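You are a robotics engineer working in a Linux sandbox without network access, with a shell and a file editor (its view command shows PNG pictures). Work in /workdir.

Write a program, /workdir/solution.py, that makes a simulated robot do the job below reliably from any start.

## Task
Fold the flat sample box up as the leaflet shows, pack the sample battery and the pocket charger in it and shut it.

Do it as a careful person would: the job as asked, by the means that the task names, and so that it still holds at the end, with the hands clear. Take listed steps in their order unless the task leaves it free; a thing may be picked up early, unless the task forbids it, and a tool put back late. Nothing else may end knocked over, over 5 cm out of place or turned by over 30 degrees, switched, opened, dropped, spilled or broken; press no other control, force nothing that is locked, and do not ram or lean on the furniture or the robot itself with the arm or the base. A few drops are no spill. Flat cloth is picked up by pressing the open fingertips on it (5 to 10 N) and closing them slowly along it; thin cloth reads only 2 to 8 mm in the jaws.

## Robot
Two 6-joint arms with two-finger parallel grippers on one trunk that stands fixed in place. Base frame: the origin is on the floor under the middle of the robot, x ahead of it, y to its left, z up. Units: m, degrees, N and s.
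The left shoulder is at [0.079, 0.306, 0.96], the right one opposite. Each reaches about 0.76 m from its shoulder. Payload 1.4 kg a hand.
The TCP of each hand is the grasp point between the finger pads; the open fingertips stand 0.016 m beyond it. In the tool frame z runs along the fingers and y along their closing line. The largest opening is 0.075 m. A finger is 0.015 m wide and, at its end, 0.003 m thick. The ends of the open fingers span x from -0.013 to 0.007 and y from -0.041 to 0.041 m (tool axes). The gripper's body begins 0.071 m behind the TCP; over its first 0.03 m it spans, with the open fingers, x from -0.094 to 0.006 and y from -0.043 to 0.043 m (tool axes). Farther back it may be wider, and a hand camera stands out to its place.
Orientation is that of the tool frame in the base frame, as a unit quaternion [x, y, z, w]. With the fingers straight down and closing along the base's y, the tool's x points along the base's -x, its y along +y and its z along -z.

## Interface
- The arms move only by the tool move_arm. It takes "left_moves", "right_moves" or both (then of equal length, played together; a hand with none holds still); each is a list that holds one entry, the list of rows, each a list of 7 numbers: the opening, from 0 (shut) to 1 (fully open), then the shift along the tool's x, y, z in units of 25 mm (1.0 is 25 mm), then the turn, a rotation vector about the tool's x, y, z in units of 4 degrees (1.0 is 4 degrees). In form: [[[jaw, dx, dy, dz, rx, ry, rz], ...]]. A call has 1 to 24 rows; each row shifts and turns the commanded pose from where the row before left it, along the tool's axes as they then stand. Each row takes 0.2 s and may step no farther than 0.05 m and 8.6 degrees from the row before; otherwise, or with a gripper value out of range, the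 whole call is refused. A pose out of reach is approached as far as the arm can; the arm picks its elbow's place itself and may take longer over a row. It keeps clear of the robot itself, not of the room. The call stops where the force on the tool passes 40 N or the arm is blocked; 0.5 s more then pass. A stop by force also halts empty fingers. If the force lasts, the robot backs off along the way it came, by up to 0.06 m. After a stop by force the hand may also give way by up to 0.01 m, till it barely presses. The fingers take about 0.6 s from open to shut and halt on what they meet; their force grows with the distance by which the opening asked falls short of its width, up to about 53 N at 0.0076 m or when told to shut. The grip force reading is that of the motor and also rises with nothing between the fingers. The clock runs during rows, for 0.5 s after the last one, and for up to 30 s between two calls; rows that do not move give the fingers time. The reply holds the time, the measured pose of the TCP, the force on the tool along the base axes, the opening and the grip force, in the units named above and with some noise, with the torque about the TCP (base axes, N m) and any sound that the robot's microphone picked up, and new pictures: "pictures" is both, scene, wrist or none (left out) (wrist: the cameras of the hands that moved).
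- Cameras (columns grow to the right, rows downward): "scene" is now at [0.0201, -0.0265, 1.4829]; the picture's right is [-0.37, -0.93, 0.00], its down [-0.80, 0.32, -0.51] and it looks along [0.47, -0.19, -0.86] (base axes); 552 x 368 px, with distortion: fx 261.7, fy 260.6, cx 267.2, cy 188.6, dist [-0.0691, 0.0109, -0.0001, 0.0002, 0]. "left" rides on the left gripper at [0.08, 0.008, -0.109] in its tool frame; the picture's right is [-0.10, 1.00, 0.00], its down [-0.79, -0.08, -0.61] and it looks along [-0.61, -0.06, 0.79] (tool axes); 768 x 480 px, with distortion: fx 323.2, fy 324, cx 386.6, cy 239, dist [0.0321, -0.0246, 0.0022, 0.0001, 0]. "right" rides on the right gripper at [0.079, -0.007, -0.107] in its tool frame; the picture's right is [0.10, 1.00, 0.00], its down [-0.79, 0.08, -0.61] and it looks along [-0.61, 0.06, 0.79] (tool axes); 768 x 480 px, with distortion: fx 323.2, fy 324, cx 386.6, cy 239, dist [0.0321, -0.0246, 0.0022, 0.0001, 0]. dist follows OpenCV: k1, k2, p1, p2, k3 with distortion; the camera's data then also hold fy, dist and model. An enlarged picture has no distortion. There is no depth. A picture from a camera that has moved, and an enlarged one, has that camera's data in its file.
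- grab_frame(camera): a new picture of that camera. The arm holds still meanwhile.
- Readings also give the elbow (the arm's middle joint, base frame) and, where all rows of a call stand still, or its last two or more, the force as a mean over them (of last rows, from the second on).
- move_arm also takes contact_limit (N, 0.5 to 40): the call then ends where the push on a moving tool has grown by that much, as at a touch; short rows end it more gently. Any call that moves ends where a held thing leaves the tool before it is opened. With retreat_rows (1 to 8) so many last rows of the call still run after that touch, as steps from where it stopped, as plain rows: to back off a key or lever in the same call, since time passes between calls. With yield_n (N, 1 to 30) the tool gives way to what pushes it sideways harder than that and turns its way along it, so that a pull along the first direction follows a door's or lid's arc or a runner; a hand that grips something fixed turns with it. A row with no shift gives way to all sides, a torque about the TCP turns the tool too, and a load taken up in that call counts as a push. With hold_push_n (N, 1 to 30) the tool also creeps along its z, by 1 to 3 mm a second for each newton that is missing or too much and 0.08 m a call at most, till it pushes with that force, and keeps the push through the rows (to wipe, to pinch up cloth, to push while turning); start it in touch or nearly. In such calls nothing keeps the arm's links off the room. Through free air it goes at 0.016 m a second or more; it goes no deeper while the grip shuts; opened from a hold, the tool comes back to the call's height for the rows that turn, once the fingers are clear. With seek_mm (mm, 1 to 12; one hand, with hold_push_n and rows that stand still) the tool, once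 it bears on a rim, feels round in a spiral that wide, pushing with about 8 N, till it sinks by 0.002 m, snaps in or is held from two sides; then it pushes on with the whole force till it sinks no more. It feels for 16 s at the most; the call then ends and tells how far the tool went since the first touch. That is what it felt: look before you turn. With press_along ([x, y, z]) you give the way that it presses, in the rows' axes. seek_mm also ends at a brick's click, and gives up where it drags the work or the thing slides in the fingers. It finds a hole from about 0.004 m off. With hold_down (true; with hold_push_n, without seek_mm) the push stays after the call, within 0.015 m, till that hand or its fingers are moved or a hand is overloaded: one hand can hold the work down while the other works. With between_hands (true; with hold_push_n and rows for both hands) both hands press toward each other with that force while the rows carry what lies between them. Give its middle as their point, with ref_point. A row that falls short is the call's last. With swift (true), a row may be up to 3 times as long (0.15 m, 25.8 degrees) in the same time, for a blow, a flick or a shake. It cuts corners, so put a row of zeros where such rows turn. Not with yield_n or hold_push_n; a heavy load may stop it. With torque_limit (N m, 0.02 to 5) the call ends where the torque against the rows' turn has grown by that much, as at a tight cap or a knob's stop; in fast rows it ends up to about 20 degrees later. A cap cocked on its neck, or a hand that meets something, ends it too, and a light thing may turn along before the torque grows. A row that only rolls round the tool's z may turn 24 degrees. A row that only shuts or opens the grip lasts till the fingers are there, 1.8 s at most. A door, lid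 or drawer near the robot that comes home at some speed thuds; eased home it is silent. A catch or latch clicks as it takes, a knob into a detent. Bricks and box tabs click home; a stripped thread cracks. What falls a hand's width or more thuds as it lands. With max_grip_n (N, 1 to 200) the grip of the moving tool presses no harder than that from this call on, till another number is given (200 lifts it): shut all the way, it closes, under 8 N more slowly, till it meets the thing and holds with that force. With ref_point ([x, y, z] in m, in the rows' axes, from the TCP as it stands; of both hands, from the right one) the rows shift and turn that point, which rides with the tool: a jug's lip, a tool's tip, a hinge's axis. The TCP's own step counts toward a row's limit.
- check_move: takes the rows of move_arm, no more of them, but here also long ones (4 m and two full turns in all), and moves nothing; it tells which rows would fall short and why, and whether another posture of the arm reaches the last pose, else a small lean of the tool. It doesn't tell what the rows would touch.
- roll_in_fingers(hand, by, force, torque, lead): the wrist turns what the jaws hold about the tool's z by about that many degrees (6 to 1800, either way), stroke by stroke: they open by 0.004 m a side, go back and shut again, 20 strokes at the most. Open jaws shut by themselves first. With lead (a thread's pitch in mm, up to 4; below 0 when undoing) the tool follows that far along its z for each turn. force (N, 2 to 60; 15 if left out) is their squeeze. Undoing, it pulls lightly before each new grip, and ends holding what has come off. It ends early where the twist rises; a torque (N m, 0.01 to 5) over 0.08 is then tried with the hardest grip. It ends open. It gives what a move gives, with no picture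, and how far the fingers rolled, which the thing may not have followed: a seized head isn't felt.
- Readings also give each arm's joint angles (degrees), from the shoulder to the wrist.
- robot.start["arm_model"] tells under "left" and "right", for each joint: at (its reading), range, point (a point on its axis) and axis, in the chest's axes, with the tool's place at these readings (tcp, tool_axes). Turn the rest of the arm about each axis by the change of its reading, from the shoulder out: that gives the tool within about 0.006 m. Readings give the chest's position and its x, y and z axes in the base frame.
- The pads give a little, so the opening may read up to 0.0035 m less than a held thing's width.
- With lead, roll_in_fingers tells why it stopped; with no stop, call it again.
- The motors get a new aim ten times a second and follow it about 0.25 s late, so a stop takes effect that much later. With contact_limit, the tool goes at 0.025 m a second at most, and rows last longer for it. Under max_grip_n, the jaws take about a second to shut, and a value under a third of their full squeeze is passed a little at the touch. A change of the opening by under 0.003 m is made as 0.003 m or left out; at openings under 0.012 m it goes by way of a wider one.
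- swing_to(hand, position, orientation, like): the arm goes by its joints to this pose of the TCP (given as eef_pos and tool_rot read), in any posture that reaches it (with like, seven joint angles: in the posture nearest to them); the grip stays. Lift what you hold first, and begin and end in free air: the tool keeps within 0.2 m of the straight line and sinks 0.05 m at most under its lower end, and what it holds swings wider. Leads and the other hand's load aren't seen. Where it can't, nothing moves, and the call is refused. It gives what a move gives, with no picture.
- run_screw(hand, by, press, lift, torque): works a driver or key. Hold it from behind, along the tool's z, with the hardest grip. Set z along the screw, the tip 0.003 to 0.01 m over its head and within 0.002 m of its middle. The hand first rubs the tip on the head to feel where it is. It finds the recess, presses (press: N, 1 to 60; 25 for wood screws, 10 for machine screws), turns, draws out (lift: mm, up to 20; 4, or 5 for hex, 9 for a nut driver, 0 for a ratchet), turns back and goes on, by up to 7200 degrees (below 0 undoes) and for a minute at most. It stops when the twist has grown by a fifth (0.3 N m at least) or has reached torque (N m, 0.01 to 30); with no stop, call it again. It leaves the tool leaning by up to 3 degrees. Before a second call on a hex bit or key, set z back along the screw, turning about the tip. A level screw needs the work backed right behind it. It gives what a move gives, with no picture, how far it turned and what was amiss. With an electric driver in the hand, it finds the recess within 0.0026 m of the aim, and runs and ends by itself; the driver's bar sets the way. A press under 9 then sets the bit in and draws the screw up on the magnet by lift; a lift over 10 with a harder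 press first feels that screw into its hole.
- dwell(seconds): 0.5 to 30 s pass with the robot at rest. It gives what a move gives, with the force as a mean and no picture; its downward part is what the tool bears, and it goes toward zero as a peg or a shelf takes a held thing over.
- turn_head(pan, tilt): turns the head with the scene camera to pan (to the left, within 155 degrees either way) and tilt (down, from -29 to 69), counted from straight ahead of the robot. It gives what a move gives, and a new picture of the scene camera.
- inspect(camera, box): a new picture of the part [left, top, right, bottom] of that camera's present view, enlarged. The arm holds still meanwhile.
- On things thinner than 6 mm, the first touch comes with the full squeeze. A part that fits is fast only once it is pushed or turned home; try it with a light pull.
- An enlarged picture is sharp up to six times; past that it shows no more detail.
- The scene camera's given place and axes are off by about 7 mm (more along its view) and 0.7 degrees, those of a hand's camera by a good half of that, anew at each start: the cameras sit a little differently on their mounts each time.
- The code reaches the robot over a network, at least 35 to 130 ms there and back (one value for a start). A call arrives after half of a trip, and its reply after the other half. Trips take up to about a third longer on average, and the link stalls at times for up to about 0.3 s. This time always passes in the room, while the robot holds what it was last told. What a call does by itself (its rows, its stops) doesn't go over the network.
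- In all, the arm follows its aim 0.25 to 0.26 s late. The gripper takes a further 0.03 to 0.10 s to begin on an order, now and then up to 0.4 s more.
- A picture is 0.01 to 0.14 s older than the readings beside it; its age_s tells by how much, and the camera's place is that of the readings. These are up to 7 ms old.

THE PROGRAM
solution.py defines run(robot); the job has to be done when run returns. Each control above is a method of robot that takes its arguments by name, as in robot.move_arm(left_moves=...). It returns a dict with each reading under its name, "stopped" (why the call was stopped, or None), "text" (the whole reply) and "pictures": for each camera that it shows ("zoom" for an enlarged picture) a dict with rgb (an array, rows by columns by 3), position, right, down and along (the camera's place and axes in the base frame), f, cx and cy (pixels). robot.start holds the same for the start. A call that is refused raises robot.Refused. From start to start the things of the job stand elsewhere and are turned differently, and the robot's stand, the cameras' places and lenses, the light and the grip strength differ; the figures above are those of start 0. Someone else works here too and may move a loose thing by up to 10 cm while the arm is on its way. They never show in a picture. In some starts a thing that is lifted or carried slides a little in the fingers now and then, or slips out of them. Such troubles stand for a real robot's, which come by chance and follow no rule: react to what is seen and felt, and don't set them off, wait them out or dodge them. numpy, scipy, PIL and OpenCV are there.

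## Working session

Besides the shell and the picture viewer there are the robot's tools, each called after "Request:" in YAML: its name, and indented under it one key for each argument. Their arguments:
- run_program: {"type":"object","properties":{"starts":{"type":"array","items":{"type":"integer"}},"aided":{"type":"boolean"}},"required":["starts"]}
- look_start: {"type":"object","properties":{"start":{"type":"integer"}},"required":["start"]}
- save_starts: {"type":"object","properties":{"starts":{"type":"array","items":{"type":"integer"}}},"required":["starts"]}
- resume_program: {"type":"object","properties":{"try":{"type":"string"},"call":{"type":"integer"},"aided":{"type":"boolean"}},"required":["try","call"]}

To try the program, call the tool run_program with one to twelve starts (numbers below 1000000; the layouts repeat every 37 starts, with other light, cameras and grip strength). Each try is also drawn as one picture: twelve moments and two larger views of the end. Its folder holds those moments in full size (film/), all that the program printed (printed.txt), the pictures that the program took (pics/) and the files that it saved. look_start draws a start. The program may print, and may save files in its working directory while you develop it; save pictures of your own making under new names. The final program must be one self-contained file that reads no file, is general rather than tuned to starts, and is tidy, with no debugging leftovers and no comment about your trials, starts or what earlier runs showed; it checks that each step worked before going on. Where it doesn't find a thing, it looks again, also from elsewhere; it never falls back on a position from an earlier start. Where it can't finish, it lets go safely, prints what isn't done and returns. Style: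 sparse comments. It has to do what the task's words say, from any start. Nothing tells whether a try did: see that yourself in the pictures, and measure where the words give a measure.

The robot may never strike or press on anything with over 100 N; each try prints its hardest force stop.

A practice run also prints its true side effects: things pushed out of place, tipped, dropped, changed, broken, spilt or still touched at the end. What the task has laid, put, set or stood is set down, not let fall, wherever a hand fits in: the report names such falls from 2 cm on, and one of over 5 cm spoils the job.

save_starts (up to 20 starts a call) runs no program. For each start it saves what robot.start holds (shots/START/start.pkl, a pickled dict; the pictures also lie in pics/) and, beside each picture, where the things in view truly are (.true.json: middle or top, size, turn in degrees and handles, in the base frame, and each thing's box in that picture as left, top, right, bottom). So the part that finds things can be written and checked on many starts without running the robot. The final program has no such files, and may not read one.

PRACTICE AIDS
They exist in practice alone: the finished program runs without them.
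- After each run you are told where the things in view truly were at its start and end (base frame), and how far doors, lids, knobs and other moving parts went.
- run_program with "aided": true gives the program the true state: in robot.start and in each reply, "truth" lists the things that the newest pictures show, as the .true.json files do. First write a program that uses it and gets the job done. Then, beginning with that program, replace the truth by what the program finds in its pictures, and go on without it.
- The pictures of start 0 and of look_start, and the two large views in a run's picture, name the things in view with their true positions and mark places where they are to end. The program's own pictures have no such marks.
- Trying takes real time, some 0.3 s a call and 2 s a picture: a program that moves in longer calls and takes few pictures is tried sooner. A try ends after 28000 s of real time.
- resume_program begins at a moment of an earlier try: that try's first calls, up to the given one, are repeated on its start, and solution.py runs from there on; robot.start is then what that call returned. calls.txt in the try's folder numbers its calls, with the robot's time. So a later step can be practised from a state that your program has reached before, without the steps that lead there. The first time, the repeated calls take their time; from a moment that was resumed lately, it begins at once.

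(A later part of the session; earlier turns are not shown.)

```bash
cd /workdir && ls && wc -l src/*.py
```

```text
build
dev
mk
pics
runs
shots
solution.py
src
start0
  244 src/a_arm.py
  191 src/b_rig.py
  158 src/c_box.py
  260 src/d_sight.py
  228 src/e_cell.py
  401 src/f_folds.py
  286 src/g_job.py
 1768 total
```

```bash
cd /workdir && cat src/a_arm.py src/b_rig.py
```

```text
"""Fold the flat sample box, pack the battery and the charger in it, and shut it."""
import collections
import contextlib
import copy
import functools
import itertools

import cv2
import numpy as np
from scipy.ndimage import map_coordinates
from scipy.spatial import cKDTree
from scipy.spatial.transform import Rotation

X, Y, Z = np.eye(3)
ZERO = np.zeros(3)
TABLE = 0.74
HANDS = ('left', 'right')
OPENING = 0.075
TIP = 0.016 * Z
STIFFNESS = np.array([80, 80, 80, 10, 10, 10.0])


def vec(*values):
    return np.array(values, float)


def unit(v):
    return np.asarray(v, float) / np.linalg.norm(v)


def cross(a, b):
    return np.stack([a[..., 1] * b[..., 2] - a[..., 2] * b[..., 1],
                     a[..., 2] * b[..., 0] - a[..., 0] * b[..., 2],
                     a[..., 0] * b[..., 1] - a[..., 1] * b[..., 0]], -1)


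def expm(v):
    return cv2.Rodrigues(np.asarray(v, float))[0]


def logm(R):
    return Rotation.from_matrix(R).as_rotvec()


def rot(axis, degrees):
    return expm(axis * np.radians(degrees))


def sincos(degrees):
    return np.sin(np.radians(degrees)), np.cos(np.radians(degrees))


def wrap(degrees, period=360):
    return (degrees + period / 2) % period - period / 2


def tool(azimuth, tilt=0, roll=0):
    """Fingers down, the hand's camera looking toward azimuth, fingers tilted that way."""
    return rot(Z, azimuth) @ rot(Y, -tilt) @ np.diag([-1.0, 1, -1]) @ rot(Z, roll)


def tool_axes(x, z):
    return np.c_[x, cross(z, x), z]


def climb(score, x, steps, rounds=4):
    """Pattern search for the highest score, with steps that halve from round to round."""
    best = score(x)
    for size in 0.5 ** np.arange(rounds):
        better = True
        while better:
            better = False
            for step in np.vstack([steps, -steps]) * size:
                while (value := score(x + step)) > best:
                    x, best, better = x + step, value, True
    return x, best


class Hitch(Exception):
    """A step cannot go on as planned."""


class Pose:
    """A place for the fingertips (or the point `at` beside them), and the force they exert."""

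    def __init__(self, point, R, jaw=None, force=ZERO, at=ZERO):
        self.tip, self.R, self.jaw, self.force, self.at = point - R @ at, R, jaw, force, at

    def but(self, shift=ZERO, jaw=None, force=ZERO):
        jaw = self.jaw if jaw is None else jaw
        return Pose(self.tip + self.R @ self.at + shift, self.R, jaw, force, self.at)


# The hand and forearm as balls (x, y, z, radius in mm), each set in its own link's frame.
FINGER = np.array([[0, 1, -5, 4], [-5, 3, -15, 6], [2, 4, -28, 5], [-20, 4, -28, 6], [0, 8, -50, 8],
                   [-20, 8, -50, 9], [-40, 8, -52, 7], [-3, 13, -75, 11], [-30, 13, -75, 13],
                   [-57, 13, -75, 13], [-84, 13, -78, 10]]) / 1e3
GUARD = np.array([[-9, 22, -6, 4], [-61, 8, -30, 3]]) / 1e3
PALM = np.array([[x, 23, z, 18] for x in (-74, -44, -14) for z in (-107, -135)]
                + [[-96, 24, -77, 5], [-7, 40, -93, 5], [-75, 48, -93, 4], [-45, 4, -169, 29],
                   [-92, 11, -128, 4], [-26, 18, -147, 10], [30, 0, -140, 9], [50, 8, -135, 8],
                   [88, 3, -137, 19]]) / 1e3
WRIST = np.array([[4, 30, 12, 30], [14, 41, -13, 16], [1, 11, -3, 29], [-13, 38, -12, 20]]) / 1e3
LINK = np.array([[-17, -3, 2, 49], [-80, 12, -78, 20], [-66, -6, -62, 39], [-11, 15, -9, 35],
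                 [19, 0, 6, 47], [-74, 0, -39, 33]]) / 1e3
FOREARM = np.array([[-47, 0, 21, 39], [-104, 0, 25, 38], [-150, 0, 23, 42],
                    [-196, 0, 21, 55]]) / 1e3
LOAD = np.array([[x, y, -4, 9] for x in (-35, 0, 35) for y in (-17, 17)]) / 1e3
SOLID = slice(0, -2 * len(GUARD))


def gap(a, b):
    squares = (a[:, None, :3] ** 2).sum(2) + (b[:, :3] ** 2).sum(1) - 2 * a[:, :3] @ b[:, :3].T
    return (np.sqrt(np.maximum(squares, 0)) - a[:, 3:] - b[:, 3]).min()


def trunk_gap(balls):
    dx, dz = balls[:, 0] - 0.166, balls[:, 2] - 0.868
    outside = np.hypot(np.maximum(dx, 0), np.maximum(dz, 0))
    return (outside + np.minimum(np.maximum(dx, dz), 0) - balls[:, 3]).min()


class Arm:
    """Kinematics of one arm, with the learnt difference between its readings and the truth."""
    JOINTS = [0, 1, 3, 4, 5, 6]

    def __init__(self, start, name):
        model, chest = start['arm_model'][name], np.array(start['chest position'])
        at, axis, point, limits = (np.array(model[k])[self.JOINTS]
                                   for k in ('at', 'axis', 'point', 'range'))
        self.name, self.side, self.flip = name, 1 if name == 'left' else -1, np.ones(3)
        self.at, self.limits = np.radians(at), np.radians(limits + [0.7, -0.7]).T
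        self.axis, self.point = np.array([unit(a) for a in axis]), point + chest
        self.tcp = model['tcp'] + chest
        self.R0 = Rotation.from_matrix(np.array(model['tool_axes']).T).as_matrix()
        self.error = np.zeros(9)  # six joint offsets and a shift of the whole arm
        self.doubt = np.diag([.015, .012, .012, .04, .04, .03, .013, .013, .006]) ** 2
        self.mounts, self.sightings = [], 0
        self.read(start)
        self.command, self.aim, self.jaw = (self.p, self.R), self.q, min(1, self.width / OPENING)

    def mirror(self):
        m = self.flip = vec(1, -1, 1)
        self.side, self.axis, self.point = -self.side, -self.axis * m, self.point * m
        (self.tcp, self.R0), (self.p, self.R), self.command = (
            (p * m, R * np.outer(m, m))
            for p, R in ((self.tcp, self.R0), (self.p, self.R), self.command))

    def read(self, reply):
        m = self.flip
        self.p = reply[self.name + '_eef_pos'] * m
        self.R = Rotation.from_quat(reply[self.name + '_tool_rot']).as_matrix() * np.outer(m, m)
        self.width = reply[self.name + '_grip_width']
        self.joints = np.array(reply[self.name + '_joint angles'])
        self.q = self.ik(self.p, self.R, np.radians(self.joints[self.JOINTS]))[0]

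    def fk(self, q):
        R, t, points, axes = np.eye(3), ZERO, np.empty((6, 3)), np.empty((6, 3))
        for k in range(6):
            points[k], axes[k] = R @ self.point[k] + t, R @ self.axis[k]
            R = R @ expm(self.axis[k] * (q[k] - self.at[k]))
            t = points[k] - R @ self.point[k]
        return R @ self.tcp + t, R @ self.R0, points, axes

    def ik(self, p, R, q, offsets=0):
        for _ in range(40):
            tcp, S, points, axes = self.fk(q + offsets)
            miss = np.concatenate([p - tcp, 0.2 * logm(R @ S.T)])
            J = np.vstack([cross(axes, tcp - points).T, 0.2 * axes.T])
            J = J * (np.clip(q + J.T @ miss, *self.limits) != q)
            damping = 1e-5 + 0.1 * np.linalg.norm(miss)
            step = np.linalg.solve(J.T @ J + damping * np.eye(6), J.T @ miss)
            q = np.clip(q + step, *self.limits)
            if step @ step < 1e-7:
                break
        return q, np.linalg.norm(miss)

    def real(self, q=None):
        p, R = self.fk((self.q if q is None else q) + self.error[:6])[:2]
        return p + R @ TIP + self.error[6:], R

    def solve(self, tip, R, seed=None):
        """The joint readings at which the fingertips truly lie at this pose, and the miss."""
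        if seed is None:
            heading = np.arctan2(0.3 - tip[1] * self.side, tip[0] - 0.06)
            seed = np.r_[heading, np.radians([35, 90, 35, 90, 0])]
            roll = logm(self.fk(seed)[1].T @ R)[2] * (self.axis[5] @ self.R0[:, 2])
            seed[5] = np.clip(roll, -1.9, 1.9)
        return self.ik(tip - R @ TIP - self.error[6:], R, seed, self.error[:6])

    def jacobian(self, q, at=ZERO):
        tcp, R, points, axes = self.fk(q + self.error[:6])
        return np.vstack([cross(axes, tcp + R @ (TIP + at) - points).T, axes.T])

    def loaded(self, q, pose):
        """The command under which the soft joints rest at q and exert the pose's force."""
        return np.clip(q + self.jacobian(q, pose.at)[:3].T @ pose.force / STIFFNESS, *self.limits)

    def slack(self, q, command):
        """Roughly how far the hand is from a joint's end or from a straight elbow."""
        return min(0.15 * np.abs(command - self.limits).min(), 0.55 * (1 - np.cos(q[2] / 2)) - 0.004)

    def felt(self, at=ZERO):
        torque = STIFFNESS * (self.ik(*self.command, self.q)[0] - self.q)
        weight = 1 / vec(1, 1, 1, .12, .12, .12)
        J = self.jacobian(self.q, at)[:3].T
        return np.linalg.lstsq(J * weight[:, None], torque * weight, rcond=None)[0]

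    def learn(self, tip, R, noise):
        p, S = self.real()
        H = np.c_[self.jacobian(self.q), np.eye(6)[:, :3]]
        miss = np.r_[tip - p, logm(R @ S.T)]
        spread = H @ self.doubt @ H.T + noise + np.diag([.001] * 3 + [.007] * 3) ** 2
        if miss @ np.linalg.solve(spread, miss) < 60:
            gain = self.doubt @ H.T @ np.linalg.inv(spread)
            self.error, self.doubt = self.error + gain @ miss, self.doubt - gain @ H @ self.doubt
            self.sightings += 1

    def balls(self, q, jaw, true=True):
        """The arm's body, where it truly is or where the robot believes it to be."""
        p, R, points, axes = self.fk(q + self.error[:6] * true)
        width, load = (self.width, LOAD) if self.laden() else (jaw * OPENING, LOAD[:0])
        tip, half, M = p + R @ TIP, R[:, 1] * width / 2, R * [1, -1, 1]
        forearm = cross(unit(points[3] - points[2]), axes[3])
        wrist, link, fore = (np.c_[cross(y, z), y, z] for y, z in
                             ((axes[4], axes[5]), (axes[3], axes[4]), (axes[3], forearm)))
        parts = ((FINGER, tip + half, R), (FINGER, tip - half, M), (PALM, tip, R), (PALM, tip, M),
                 (WRIST, points[4], wrist), (LINK, points[3], link), (FOREARM, points[3], fore),
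                 (load, tip, R), (GUARD, tip + half, R), (GUARD, tip - half, M))
        centres = np.concatenate([origin + b[:, :3] @ S.T for b, origin, S in parts])
        return np.c_[centres + self.error[6:] * true, np.concatenate([b[:, 3] for b, *_ in parts])]

    def laden(self):
        return self.jaw == 0 and self.width > 0.03

    def body(self, q, jaw, command=None):
        return self.balls(q, jaw), self.balls(q if command is None else command, jaw, False)

    def outline(self):
        """The whole arm as balls, for leaving it out of a picture."""
        joints = self.fk(self.q)[2]
        return np.r_[self.balls(self.q, self.width / OPENING, False)[SOLID],
                     np.c_[np.linspace(joints[1], joints[2], 8), [0.05] * 8],
                     np.c_[np.linspace(joints[2], joints[3], 8), [0.045] * 8]]
def arms_gap(body, other):
    return min(gap(body[0], other[0]) - 0.004, gap(body[1], other[1]) - 0.01)


def room(body, other, obstacles):
    """How far an arm is from the other arm, the trunk and the obstacles."""
    return min(arms_gap(body, other), trunk_gap(body[1]) - 0.01, gap(body[0][SOLID], obstacles) + 0.005)


class Rig:
    """Moves the arms through true poses. Left and right swap when the world is mirrored."""

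    def __init__(self, robot):
        self.robot, self.clicks = robot, 0
        self.left, self.right = self.arms = [Arm(robot.start, name) for name in HANDS]

    def obstacles(self):
        return np.zeros((1, 4))

    def other(self, arm):
        return self.right if arm is self.left else self.left

    def call(self, control, **arguments):
        try:
            reply = getattr(self.robot, control)(**arguments)
        except self.robot.Refused as refusal:
            raise Hitch(str(refusal))
        if 'left_eef_pos' in reply:
            for arm in self.arms:
                arm.read(reply)
        self.clicks += str(reply.get('heard')).count('click')
        return reply

    def wait(self, seconds):
        self.call('dwell', seconds=seconds)

    def legs(self, arm, way, q=None):
        jaw = arm.jaw
        for pose in way:
            q, miss = arm.solve(pose.tip, pose.R, q)
            if miss > 0.02:
                raise Hitch('a pose is out of reach')
            jaw = jaw if pose.jaw is None else pose.jaw
            yield q, arm.loaded(q, pose), jaw

    def rows(self, ways, step, turn):
        """The rows of each arm, each with the aim and command that it leaves behind."""
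        length = max(map(len, ways.values()))
        legs = [self.legs(arm, way + way[-1:] * (length - len(way)), arm.aim)
                for arm, way in ways.items()]
        rows, now = {arm: [] for arm in ways}, {arm: arm.command for arm in ways}
        for leg in zip(*legs):
            moves = {}
            for arm, (q, command, jaw) in zip(ways, leg):
                (p, R), (goal, S) = now[arm], arm.fk(command)[:2]
                moves[arm] = q, jaw, goal - p, logm(R.T @ S)
            count = 1 + int(max(max(np.linalg.norm(shift) / step,
                                    np.degrees(np.linalg.norm(spin)) / turn)
                                for _, _, shift, spin in moves.values()))
            for arm, (q, jaw, shift, spin) in moves.items():
                for _ in range(count):
                    p, R = now[arm]
                    row = np.r_[jaw, R.T @ shift * arm.flip / 0.025 / count,
                                np.degrees(spin) * arm.flip * arm.flip[1] / 4 / count]
                    now[arm] = p + shift / count, R @ expm(spin / count)
                    rows[arm].append((row.tolist(), q, now[arm]))
        return rows

    def go(self, ways, step=0.02, turn=8, **options):
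        """Plays a list of poses for each arm in ways, pose by pose together."""
        rows = self.rows(ways, step, turn)
        for first in range(0, max(map(len, rows.values())), 24):
            played = {arm: rows[arm][first:first + 24] for arm in rows}
            moves = {arm.name + '_moves': [[row for row, *_ in played[arm]]] for arm in rows}
            reply = self.call('move_arm', **moves, **options)
            trouble = None
            for arm in rows:
                row, arm.aim, arm.command = played[arm][-1]
                arm.jaw = row[0]
                short = [reply[key] for key in reply if key.startswith(arm.name + ' hand')]
                if short or reply['stopped']:
                    arm.aim, arm.command = arm.q, (arm.p, arm.R)
                    trouble = reply['stopped'] or short[0]
            if trouble:
                raise Hitch(trouble)

    def arrive(self, goals):
        """Leads the commands on till the fingertips have been drawn level with their goals."""
        leads = dict.fromkeys(goals, ZERO)
        for _ in range(4):
            lags = {arm: (pose.tip - arm.real()[0]) * [1, 1, 0] for arm, pose in goals.items()}
            if max(map(np.linalg.norm, lags.values())) < 0.002:
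                break
            leads = {arm: leads[arm] + lags[arm].clip(-0.012, 0.012) for arm in goals}
            self.go({arm: [pose.but(leads[arm], force=pose.force)] * 2 for arm, pose in goals.items()})

    def route(self, arm, goal, jaw):
        """A path of the joints to goal, with detours where the direct one is tight."""
        other, obstacles, random = self.other(arm), self.obstacles(), np.random.default_rng(0)
        other = other.body(other.aim, other.jaw)

        def space(q):
            body = arm.body(q, jaw)
            lowest = (body[0][SOLID, 2] - body[0][SOLID, 3]).min()
            return min(room(body, other, obstacles), lowest - TABLE + 0.005, 0.1 * (q[2] - 0.3))

        def shifted(q, shift):
            tip, R = arm.real(q)
            return arm.solve(tip + shift, R, q)[0]

        def astray(q):
            return shifted(q, random.normal(vec(0, 0.04 * arm.side, 0.06), 0.04))

        def detours():
            yield []
            for up in np.outer((0.04, 0.08, 0.12, 0.16), Z):
                for shares in ((0.5,), (0.3, 0.85), (0.15, 0.7), (0, 1)):
                    yield [shifted(arm.aim + u * (goal - arm.aim), up) for u in shares]
            for _ in range(60):
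                a, b = astray(arm.aim), astray(goal)
                yield [a, b]
                yield [a, np.clip(random.normal(astray((a + b) / 2), 0.15), *arm.limits), b]

        def points(via, step):
            path = [arm.aim, *via, goal]
            return [a + (b - a) * u for a, b in zip(path, path[1:]) for u in
                    np.linspace(0, 1, int(np.abs(b - a) @ [5, 5, 4, 2.5, 2, 1] / step) + 2)[1:]]

        ends = [(arm.real(q)[0], space(q)) for q in (arm.aim, goal)]
        best, best_slack = [], -1
        for via in detours():
            slack = 1
            for q in points(via, 0.25)[:-1]:
                tip = arm.real(q)[0]
                wanted = min(there + 0.15 * np.linalg.norm(tip - end) for end, there in ends)
                slack = min(slack, space(q) - min(0.025, wanted - 0.002))
                if slack < best_slack:
                    break
            if slack > best_slack:
                best, best_slack = via, slack
            if slack >= 0:
                break
        return points(best, 0.8)

    def travel(self, goals):
        """Takes one arm after the other through free air to its goal."""
        for arm, pose in goals.items():
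            q, miss = arm.solve(pose.tip, pose.R)
            if miss > 0.02:
                raise Hitch('a pose is out of reach')
            jaw = arm.jaw if pose.jaw is None else pose.jaw
            path = self.route(arm, q, max(jaw, arm.jaw))
            self.go({arm: [Pose(*arm.real(q), jaw) for q in path]}, step=0.048, turn=8.5)

    def park(self):
        for arm in sorted(self.arms, key=lambda arm: -arm.p[2]):
            rest = vec(0.27, 0.5 * arm.side, 0.96)
            if np.linalg.norm(arm.real()[0] - rest) > 0.05:
                self.travel({arm: Pose(rest, tool(0), 0)})

    def reset_commands(self):
        """Makes the robot's commanded poses the ones that are kept here."""
        for arm in self.arms:
            arm.aim, arm.command = arm.q, arm.fk(arm.q)[:2]
            p, R = arm.command
            orientation = Rotation.from_matrix(R * np.outer(arm.flip, arm.flip)).as_quat()
            self.call('swing_to', hand=arm.name, position=(p * arm.flip).tolist(),
                      orientation=orientation.tolist(), like=arm.joints.tolist())

    def set_down(self, arm):
        tip, R = arm.real()
        for z in np.arange(tip[2], TABLE - 0.015, -0.01):
            self.go({arm: [Pose(vec(*tip[:2], z), R)]})
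            if arm.felt()[2] < -5:
                break

    def let_go(self):
        """Sets down and opens what is gripped, and backs both hands off along their fingers."""
        for arm in sorted(self.arms, key=lambda arm: -arm.p[2]):
            if arm.laden():
                with contextlib.suppress(Hitch):
                    self.set_down(arm)
            tip, R = arm.real()
            if tip[2] < TABLE + 0.2 or arm.width > 0.001:
                jaw = min(1, arm.width / OPENING + 0.25) if arm.width > 0.001 else 0
                here, back = Pose(tip, R, jaw), -0.04 * R[:, 2]
                arm.aim = arm.q
                for way in ([Pose(tip, R), here, here, here], [here.but(back)],
                            [here.but(back + 0.03 * Z)]):
                    with contextlib.suppress(Hitch):
                        self.go({arm: way}, max_grip_n=200)
```

```bash
cd /workdir && cat src/c_box.py src/d_sight.py
```

```text
Panel = collections.namedtuple('Panel', 'parent hinge axis outline')
CARD = 0.0015  # half the card's thickness
FRONT = ('front wall', 'wall top', 'inner wall')
BACK = ('back wall', 'lid', 'flap')
TRAY = FRONT + ('far side', 'near side', 'far front ear', 'near front ear')


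def part(kind, sx):
    return ('far ' if sx > 0 else 'near ') + kind


def lineage(name):
    return [name] + lineage(PANELS[name].parent) if name != 'floor' else []


def cut_panels():
    """The flat blank about the middle of its floor: x to the far side, y to the lid."""
    panels = {}

    def add(name, parent, outward, corners):
        outline = np.c_[cv2.convexHull(np.float32(corners))[:, 0], np.zeros(len(corners))] / 1e3
        panels[name] = Panel(parent, outward * (outline @ outward).min(), cross(outward, Z), outline)

    for name, parent, (y0, y1), (x0, x1) in (
            ('floor', None, (-66.5, 66.5), (86.5, 86.5)),
            ('front wall', 'floor', (-66.5, -124.7), (88, 88)),
            ('wall top', 'front wall', (-124.7, -131.6), (86.5, 86.5)),
            ('inner wall', 'wall top', (-131.6, -189.2), (83.7, 81.2)),
            ('back wall', 'floor', (66.5, 124.4), (86.3, 86.3)),
            ('lid', 'back wall', (124.4, 247.5), (82.4, 82.4)),
            ('flap', 'lid', (247.5, 297.8), (76.8, 65.4))):
        add(name, parent, Y * np.sign(y1), [(x0, y0), (x1, y1), (-x1, y1), (-x0, y0)])
    side = np.array([(86.5, -63.3), (144.5, -63.3), (144.5, 63.3), (86.5, 63.3)])
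    ear = np.array([(90, 63.3), (142.8, 63.3), (142.8, 104), (133, 124), (90, 124)])
    wing = np.array([(82, 132), (91.5, 133.5), (103, 142), (115.5, 158), (131, 185), (131, 222),
                     (82, 241)])
    for sx in (1, -1):
        add(part('side', sx), 'floor', X * sx, side * [sx, 1])
        add(part('front ear', sx), part('side', sx), -Y, ear * [sx, -1])
        add(part('back ear', sx), part('side', sx), Y, ear * [sx, 1])
        add(part('wing', sx), 'lid', X * sx, wing * [sx, 1])
    return panels


def edge_samples(outline, step, trim):
    """Points along an anticlockwise outline, their outward normals and the lengths they cover."""
    samples = []
    for a, b in zip(outline, np.roll(outline, -1, 0)):
        length = np.linalg.norm(b - a)
        if length > 0.009:
            count, along = max(2, int(length / step)), (b - a) / length
            samples += [(a + along * u, cross(along, Z), length / count)
                        for u in np.linspace(trim, length - trim, count)]
    return [np.array(column) for column in zip(*samples)]


def area_samples(outline, step=0.016):
    low, high = outline.min(0), outline.max(0)
    xs, ys = (np.linspace(a, b, int((b - a) / step) + 2) for a, b in zip(low[:2], high[:2]))
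    polygon = np.float32(outline[:, :2])
    return np.array([(x, y, 0) for x in xs for y in ys
                     if cv2.pointPolygonTest(polygon, (x, y), True) > -0.003])


PANELS = cut_panels()
EDGES = {name: edge_samples(panel.outline, 0.009, 0.004) for name, panel in PANELS.items()}
AREAS = {name: area_samples(panel.outline) for name, panel in PANELS.items()}
HALF_OUTLINE = np.array([
    (32, -189.2), (34, -192.4), (62, -192.4), (64, -189.2), (81.2, -189.2), (83.7, -131.6),
    (88, -126.5), (90, -124), (133, -124), (142.8, -104), (142.8, -64.3), (144.5, -64.3),
    (144.5, 64.3), (142.8, 64.3), (142.8, 104), (133, 124), (90, 124), (86.3, 125.6), (82.4, 132),
    (91.5, 133.5), (103, 142), (115.5, 158), (131, 185), (131, 222), (82.4, 241), (82.4, 248.7),
    (76.8, 248.7), (65.4, 297.8)]) @ np.eye(3)[:2] / 1e3
OUTLINE = edge_samples(np.r_[HALF_OUTLINE, HALF_OUTLINE[::-1] * [-1, 1, 1]], 0.004, 0.003)


class Box:
    """The box at a place (x, y, yaw) with its creases at given angles."""

    def __init__(self, place, angles=()):
        self.place, self.B = np.array(place, float), rot(Z, place[2])
        self.angles = {**dict.fromkeys(PANELS, 0.0), **dict(angles)}
        self.frames = {None: (self.B, vec(*place[:2], TABLE + CARD))}

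    def __getitem__(self, name):
        return self.angles[name]

    def moved(self, place):
        return Box(place, self.angles)

    def bent(self, names, *angles):
        names = [names] if isinstance(names, str) else names
        return Box(self.place, {**self.angles, **dict(zip(names, angles))})

    def frame(self, name):
        if name not in self.frames:
            panel = PANELS[name]
            R, origin = self.frame(panel.parent)
            S = R @ rot(panel.axis, self[name]) if self[name] else R
            self.frames[name] = S, origin + (R - S) @ panel.hinge
        return self.frames[name]

    def axes(self, name):
        return self.frame(name)[0].T

    def put(self, name, points):
        R, origin = self.frame(name)
        return origin + points @ R.T

    def at(self, name, x, y, z=0):
        return self.put(name, vec(x, y, z))

    def cloud(self, names=PANELS):
        points = np.concatenate([self.put(name, AREAS[name]) for name in names])
        return np.c_[points, np.zeros(len(points))]

    def solids(self):
        return [self.put(name, np.r_[panel.outline + CARD * Z, panel.outline - CARD * Z])
                for name, panel in PANELS.items()]

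    def visible_edges(self, eye):
        """Points on the panels' edges that no other panel hides, with a step along each edge."""
        points = np.concatenate([self.put(name, EDGES[name][0]) for name in PANELS])
        steps = np.concatenate([cross(Z, normal) * length[:, None] @ self.axes(name)
                                for name, (_, normal, length) in EDGES.items()])
        seen = np.ones(len(points), bool)
        for name, (rim, normal, _) in EDGES.items():
            R, origin = self.frame(name)
            local, viewer = (points - origin) @ R, (eye - origin) @ R
            behind = np.flatnonzero(local[:, 2] * np.sign(viewer[2]) < -0.002)
            local = local[behind]
            hits = local + (viewer - local) * local[:, 2:] / (local[:, 2:] - viewer[2])
            seen[behind[(hits @ normal.T < (rim * normal).sum(1)).all(1)]] = False
        return points[seen], steps[seen]


class Item:
    """A thing to pack: its size (length, width, height), and its place along the box's x."""

    def __init__(self, name, size, blue, berth):
        self.name, self.size, self.blue, self.berth = name, vec(*size), blue, berth
        self.place, self.packed = None, False

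    def moved(self, place):
        item = copy.copy(self)
        item.place = place
        return item

    def put(self, fractions):
        fractions = np.array(list(fractions))
        return vec(*self.place[:2], TABLE) + fractions * self.size @ rot(Z, self.place[2]).T

    def solids(self):
        return [self.put(itertools.product((-0.5, 0.5), (-0.5, 0.5), (0, 1)))]

    def cloud(self):
        points = self.put(itertools.product(np.linspace(-0.5, 0.5, 5), (-0.5, 0, 0.5), [1]))
        return np.c_[points, np.zeros(len(points))]
APEX = vec(0.0059, 0, 0.0144)  # where the fingertips' outline peaks in a hand camera's picture


class Picture:
    def __init__(self, data, arms):
        flip = arms[0].flip
        self.rgb, self.position = data['rgb'], data['position'] * flip
        self.axes = (np.array([data[key] for key in ('right', 'down', 'along')]) * flip).T
        self.f, self.centre = vec(data['f'], data.get('fy', data['f'])), vec(data['cx'], data['cy'])
        self.dist = np.array(data.get('dist', [0] * 5), float)
        self.size = np.array(self.rgb.shape[1::-1])
        self.clear = np.ones(self.rgb.shape[:2], np.uint8)
        for arm in arms:
            self.hide(arm.outline())

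    def hide(self, balls):
        for (x, y, z), radius in zip((balls[:, :3] - self.position) @ self.axes, balls[:, 3]):
            if z > radius + 0.04 and np.hypot(x, y) < 2.5 * z:
                radius = (radius + min(0.016, 0.08 * z)) * np.linalg.norm([x, y, z]) / z ** 2
                centre = self.centre + self.f * vec(x, y) / z
                cv2.circle(self.clear, centre.astype(int).tolist(), int(radius * self.f[0]), 0, -1)

    def moved(self, shift, turn):
        picture = copy.copy(self)
        picture.position, picture.axes = self.position + shift, turn @ self.axes
        return picture

    def project(self, points):
        local = (points - self.position) @ self.axes
        x, y = np.moveaxis(local[..., :2] / np.maximum(local[..., 2:], 1e-3), -1, 0)
        k1, k2, p1, p2, _ = self.dist
        r = np.minimum(x * x + y * y, 3)
        k = 1 + k1 * r + k2 * r * r
        return self.centre + self.f * np.stack([x * k + 2 * p1 * x * y + p2 * (r + 2 * x * x),
                                                y * k + 2 * p2 * x * y + p1 * (r + 2 * y * y)], -1)

    def ray(self, pixel):
        plain = cv2.undistortPoints(((pixel - self.centre) / self.f)[None, None], np.eye(3), self.dist)
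        return self.axes @ np.r_[plain[0, 0], 1]

    def align(self, box, reaches):
        """Moves the camera till the flat blank's outline fits; also gives the fit's information."""
        rgb = self.rgb.astype(np.float32)
        white = np.median(rgb[rgb[..., 2] >= np.percentile(rgb[..., 2], 75)], 0)
        warmth = cv2.GaussianBlur(rgb[..., 0] / white[0] - rgb[..., 2] / white[2], (0, 0), 0.7)
        light = (rgb / white).mean(2)
        rim, outward = box.put('floor', OUTLINE[0] + CARD * Z), OUTLINE[1] @ box.B.T
        picture = self
        for reach in reaches:
            pixels = picture.project(rim)
            inside = ((pixels > 4) & (pixels < self.size - 5)).all(1)
            if inside.sum() < 40:
                return None
            points, normals, pixels = rim[inside], outward[inside], pixels[inside]
            along = picture.project(points + 0.001 * cross(Z, normals)) - pixels
            across = along[:, ::-1] * [1, -1] / np.linalg.norm(along, axis=1)[:, None]
            out = picture.project(points + 0.001 * normals) - pixels
            across *= np.sign((across * out).sum(1))[:, None]
            scan = np.arange(-reach - 2, reach + 2.01, 0.5)
            profile = sample(warmth, pixels[:, None] + across[:, None] * scan[:, None])
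            drop, scan = profile[:, :-4] - profile[:, 4:], scan[2:-2]
            peak = np.argmax(drop * (1 - 0.3 * np.abs(scan) / reach), 1).clip(1, len(scan) - 2)
            a, b, c = (drop[np.arange(len(peak)), peak + k] for k in (-1, 0, 1))
            found = scan[peak] + 0.25 * np.clip((a - c) / np.minimum(a - 2 * b + c, -1e-6), -2, 2)
            good = (b > 0.08) & (sample(light, pixels + across * (found + 7)[:, None]) > 0.45)
            trust = good * np.where(((points - picture.position) * normals).sum(1) < 0, 0.3, 1)
            J = np.stack([((picture.moved(d[:3], expm(d[3:])).project(points) - pixels) * across)
                          .sum(1) / 1e-4 for d in np.eye(6) * 1e-4], 1)
            change, damping = np.zeros(6), np.diag([1, 1, 1, .04, .04, .04]) * (40 * reach) ** 2
            for _ in range(6):
                miss = found - J @ change
                weight = trust / (1 + (4 * miss / reach) ** 2) ** 2
                information = J.T @ (J * weight[:, None])
                change = np.linalg.solve(information + damping, J.T @ (weight * found))
            picture = picture.moved(change[:3], expm(change[3:]))
        fitting = (good & (np.abs(miss) < 1.5)).sum()
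        return (picture, information) if fitting > max(60, 0.7 * good.sum()) else None

    def mount_error(self, arm):
        """How far the open fingertips show from where the camera's given place puts them."""
        light = cv2.GaussianBlur(self.rgb.max(2).astype(np.float32), (0, 0), 0.6)
        span, rays = arm.width + 0.003, []
        for sy in (-1, 1):
            u, v = self.project(arm.p + arm.R @ (APEX + sy * span / 2 * Y)).astype(int)
            window = cv2.resize(light[v - 40:v + 50, u - 40:u + 40], None, fx=4, fy=4,
                                interpolation=cv2.INTER_CUBIC)
            dark, bright = np.percentile(window[-40:], 12), np.percentile(window[:120], 40)
            labels = cv2.connectedComponents(np.uint8(window < (dark + bright) / 2))[1]
            if bright < dark + 40 or not labels[-1].any():
                return None
            y, x = np.nonzero(labels == np.bincount(labels[-1])[1:].argmax() + 1)
            top = y < y.min() + 14
            if y.min() < 10 or not 100 < top.sum() < 450:
                return None
            ray = self.ray((vec(x[top].mean(), y[top].mean()) + 0.5) / 4 + (u - 40.5, v - 40.5))
            rays.append(ray @ arm.R / np.linalg.norm((ray @ arm.R)[::2]))
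        apex = np.mean(rays, 0) * span / (rays[1][1] - rays[0][1])
        return (self.position - arm.p) @ arm.R + apex - APEX


def sample(image, pixels):
    return map_coordinates(image, [pixels[..., 1], pixels[..., 0]], order=1, mode='nearest')


def disc(radius):
    return cv2.getStructuringElement(cv2.MORPH_ELLIPSE, (2 * int(radius) + 1,) * 2)


def crowding(pixels, tx, ty, length, span=9):
    """How many edges fall together at each point; they have to share its evidence."""
    pairs = cKDTree(pixels).query_pairs(span, output_type='ndarray')
    i, j = np.r_[pairs, pairs[:, ::-1]].T
    dx, dy = (pixels[j] - pixels[i]).T
    along, across = np.abs(dx * tx[i] + dy * ty[i]), dx * ty[i] - dy * tx[i]
    shares = length[j] * (1 - along / span) * np.exp(-(across / 3) ** 2)
    return np.maximum((length + np.bincount(i, shares, len(pixels))) / span, 1)


class TopView:
    """A picture redrawn as it falls on the table, in colours relative to the table's."""

    def __init__(self, picture, low, high, scale):
        self.eye, self.low, self.scale = picture.position, np.array(low), scale
        x, y = np.meshgrid(*(np.arange(a, b, scale) for a, b in zip(low, high)))
        self.grid = np.dstack([x, y])
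        pixels = np.float32(picture.project(np.dstack([x, y, np.full_like(x, TABLE)])))
        rgb = np.float32(cv2.remap(picture.rgb, pixels, None, cv2.INTER_LINEAR))
        self.clear = cv2.remap(picture.clear, pixels, None, cv2.INTER_NEAREST) > 0
        shown = rgb[self.clear] if self.clear.any() else np.ones((1, 3))
        dim, bright = np.percentile(shown[:, 2], (60, 90))
        rgb /= np.maximum(np.median(shown[(shown[:, 2] >= dim) & (shown[:, 2] <= bright)], 0), 1)
        self.light, self.blue = rgb.mean(2), rgb[..., 2] - rgb[..., 0] > 0.14
        self.warmth = (rgb[..., 0] - rgb[..., 2]) / (rgb[..., 0] + rgb[..., 2] + 0.1)
        self.card = self.evidence(np.clip((self.warmth - 0.115) / 0.05, -1, 1))
        self.card[cv2.dilate(np.uint8(self.blue), disc(0.003 / scale)) > 0] = 0
        smooth = cv2.GaussianBlur(np.log(self.light + 0.1), (0, 0), 0.9)
        gx, gy = (cv2.Sobel(smooth, cv2.CV_32F, *d) * self.clear / 8 for d in ((1, 0), (0, 1)))
        self.slopes = [cv2.GaussianBlur(g, (0, 0), 1.2) for g in (gx * gx, gx * gy, gy * gy)]

    def evidence(self, votes):
        return np.float32(np.where(self.clear, votes, 0))

    def pixels(self, points):
        rays = points - self.eye
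        on_table = self.eye[:2] + rays[:, :2] * (TABLE - self.eye[2]) / np.minimum(rays[:, 2:], -0.01)
        return (on_table - self.low) / self.scale

    def silhouette(self, thing, shape=None, shift=0):
        mask = np.zeros(shape or self.light.shape, np.uint8)
        for solid in thing.solids():
            corners = np.int32((self.pixels(solid) + shift) * 16)
            cv2.fillConvexPoly(mask, cv2.convexHull(corners), 1, shift=4)
        return mask

    def cover(self, thing, evidence):
        """The area of the thing's outline that looks like it, less what does not, in mm2."""
        mask = self.silhouette(thing)
        return cv2.mean(evidence, mask)[0] * cv2.countNonZero(mask) * (1e3 * self.scale) ** 2

    def agreement(self, thing, evidence):
        """From 1 down: how well the outline is filled, and how free the band round it is."""
        mask = self.silhouette(thing)
        band = cv2.dilate(mask, disc(0.012 / self.scale)) > cv2.dilate(mask, disc(0.003 / self.scale))
        inside, outside = evidence[mask > 0], evidence[band]
        return min(inside.sum() / (np.abs(inside).sum() + 0.02 * inside.size + 1),
                   -outside.sum() / (np.abs(outside).sum() + 1) + 0.2)

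    def locate(self, thing, evidence, yaws, radius):
        """The thing at its best place in the whole view."""
        half, found = int(radius / self.scale), []
        shift = half - (thing.place[:2] - self.low) / self.scale
        for yaw in yaws:
            mask = self.silhouette(thing.moved(vec(*thing.place[:2], yaw)), (2 * half + 1,) * 2, shift)
            kernel = np.float32(2 * mask) - cv2.dilate(mask, disc(0.016 / self.scale))
            fit = cv2.filter2D(evidence, -1, kernel, borderType=cv2.BORDER_CONSTANT)
            _, score, _, (u, v) = cv2.minMaxLoc(fit)
            found.append((score, *self.grid[v, u], yaw))
        return thing.moved(vec(*max(found)[1:]))

    def settle(self, thing, evidence):
        steps = np.diag([3 * self.scale, 3 * self.scale, 3])
        return thing.moved(climb(lambda x: self.cover(thing.moved(x), evidence), thing.place, steps)[0])

    def match(self, box):
        points, steps = box.visible_edges(self.eye)
        pixels = self.pixels(points)
        along = self.pixels(points + steps) - pixels
        length = np.linalg.norm(along, axis=1) + 1e-6
        (tx, ty), (xx, xy, yy) = along.T / length, (sample(g, pixels) for g in self.slopes)
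        energy = np.maximum(ty * ty * xx - 2 * tx * ty * xy + tx * tx * yy, 0)
        weight = length * (xx + yy > 0) / crowding(pixels, tx, ty, length)
        edges = (energy / (energy + 0.02 ** 2) - 0.35) @ weight * 1e3 * self.scale
        sunk = max(0, TABLE - points[:, 2].min())
        return self.cover(box, self.card) + 5 * edges - 2e5 * sunk

    def fit(self, box, loose, groups=()):
        """Refines the place and the loose creases, after trying all angles for each group."""
        for group in groups:
            scan = np.arange(0, 110, (4, 10, 15)[len(group) - 1])
            tried = [box.bent(group, *a) for a in itertools.product(scan, repeat=len(group))]
            tried = sorted(tried, key=lambda b: -self.cover(b, self.card))[:60]
            tried = sorted(tried, key=lambda b: -self.match(b))[:len(group)] + [box]
            box = max((self.refine(b, group, 2) for b in tried), key=self.match)
        return self.refine(box, sorted(loose), 4)

    def refine(self, box, names, rounds):
        def shaped(x):
            return box.moved(x[:3]).bent(names, *x[3:])

        def score(x):
            return self.match(shaped(x)) - 8 * np.abs(x - start)[3:].sum()

        start = np.r_[box.place, [box[name] for name in names]]
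        steps = list(np.diag([0.003, 0.003, 1.5] + [6] * len(names)))
        steps += [steps[3 + k] - steps[3 + names.index(PANELS[name].parent)]
                  for k, name in enumerate(names)
                  if PANELS[name].parent in names and name in FRONT + BACK]
        return shaped(climb(score, start, np.array(steps), rounds)[0])

    def looks_like(self, item):
        """Evidence for the item: its colour, and the label that this colour surrounds."""
        dark = (self.light < 0.6) & (self.warmth < 0.15) & ~self.blue
        mask = np.uint8((self.blue if item.blue else dark) & self.clear)
        for contour in cv2.findContours(mask, cv2.RETR_LIST, cv2.CHAIN_APPROX_SIMPLE)[0]:
            hull = cv2.convexHull(contour)
            if cv2.contourArea(hull) * self.scale ** 2 < 2 * item.size[0] * item.size[1]:
                cv2.fillConvexPoly(mask, hull, 1)
        return self.evidence(2.0 * mask - 1)


class Table:
    """The table's front edge, its free spots, and the leaflet as a wall of points."""

    def __init__(self, view, things):
        taken = sum(cv2.dilate(view.silhouette(thing), disc(0.02 / view.scale)) for thing in things) > 0
        self.edge = self.front_edge(view, view.clear & ~taken)
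        x, y = view.grid[..., 0], view.grid[..., 1]
        printed = (view.slopes[0] + view.slopes[2] > 0.03 ** 2) & view.clear & ~taken
        printed = np.uint8(printed & (x > self.edge + 0.1) & (np.abs(y) < 0.42))
        for operation in (cv2.MORPH_CLOSE, cv2.MORPH_OPEN):
            printed = cv2.morphologyEx(printed, operation, disc(0.012 / view.scale))
        feet = [view.grid[row, printed[row].argmax()] for row in np.flatnonzero(printed.any(1))[::4]]
        self.wall = np.array([(*foot, z, 0.01) for foot in feet if foot[0] < 0.8
                              for z in np.arange(TABLE, TABLE + 0.29, 0.028)] + [(1, 0, TABLE, 0)])
        bare = (view.light > 0.7) & (np.abs(view.warmth) < 0.07) & view.clear & (printed == 0)
        depth = cv2.distanceTransform(np.uint8((bare | taken) & (x > self.edge)), cv2.DIST_L2, 5)
        self.spots = view.grid[::3, ::3][depth[::3, ::3] * view.scale > 0.055]

    @staticmethod
    def front_edge(view, free):
        """The x of the farthest line across the view at which the light drops toward the robot."""
        light = np.where(free, np.log(view.light + 0.1), np.nan)
        drop = np.roll(light, -2, 1) - np.roll(light, 2, 1)
        xs = np.arange(0.17, 0.42, 0.002)
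        x, slope, y = np.meshgrid(xs, np.linspace(-0.04, 0.04, 9), np.arange(-0.4, 0.4, 0.01),
                                  indexing='ij')
        drops = sample(drop, (np.stack([x + slope * y, y], -1) - view.low) / view.scale)
        score = (np.nansum(drops.clip(-0.1, 0.4), 2) / (np.isfinite(drops).sum(2) + 2)).max(1)
        last = xs[score >= min(0.13, score.max())][-1]
        return xs[np.argmax(score * (xs > last - 0.02) * (xs <= last))]
```

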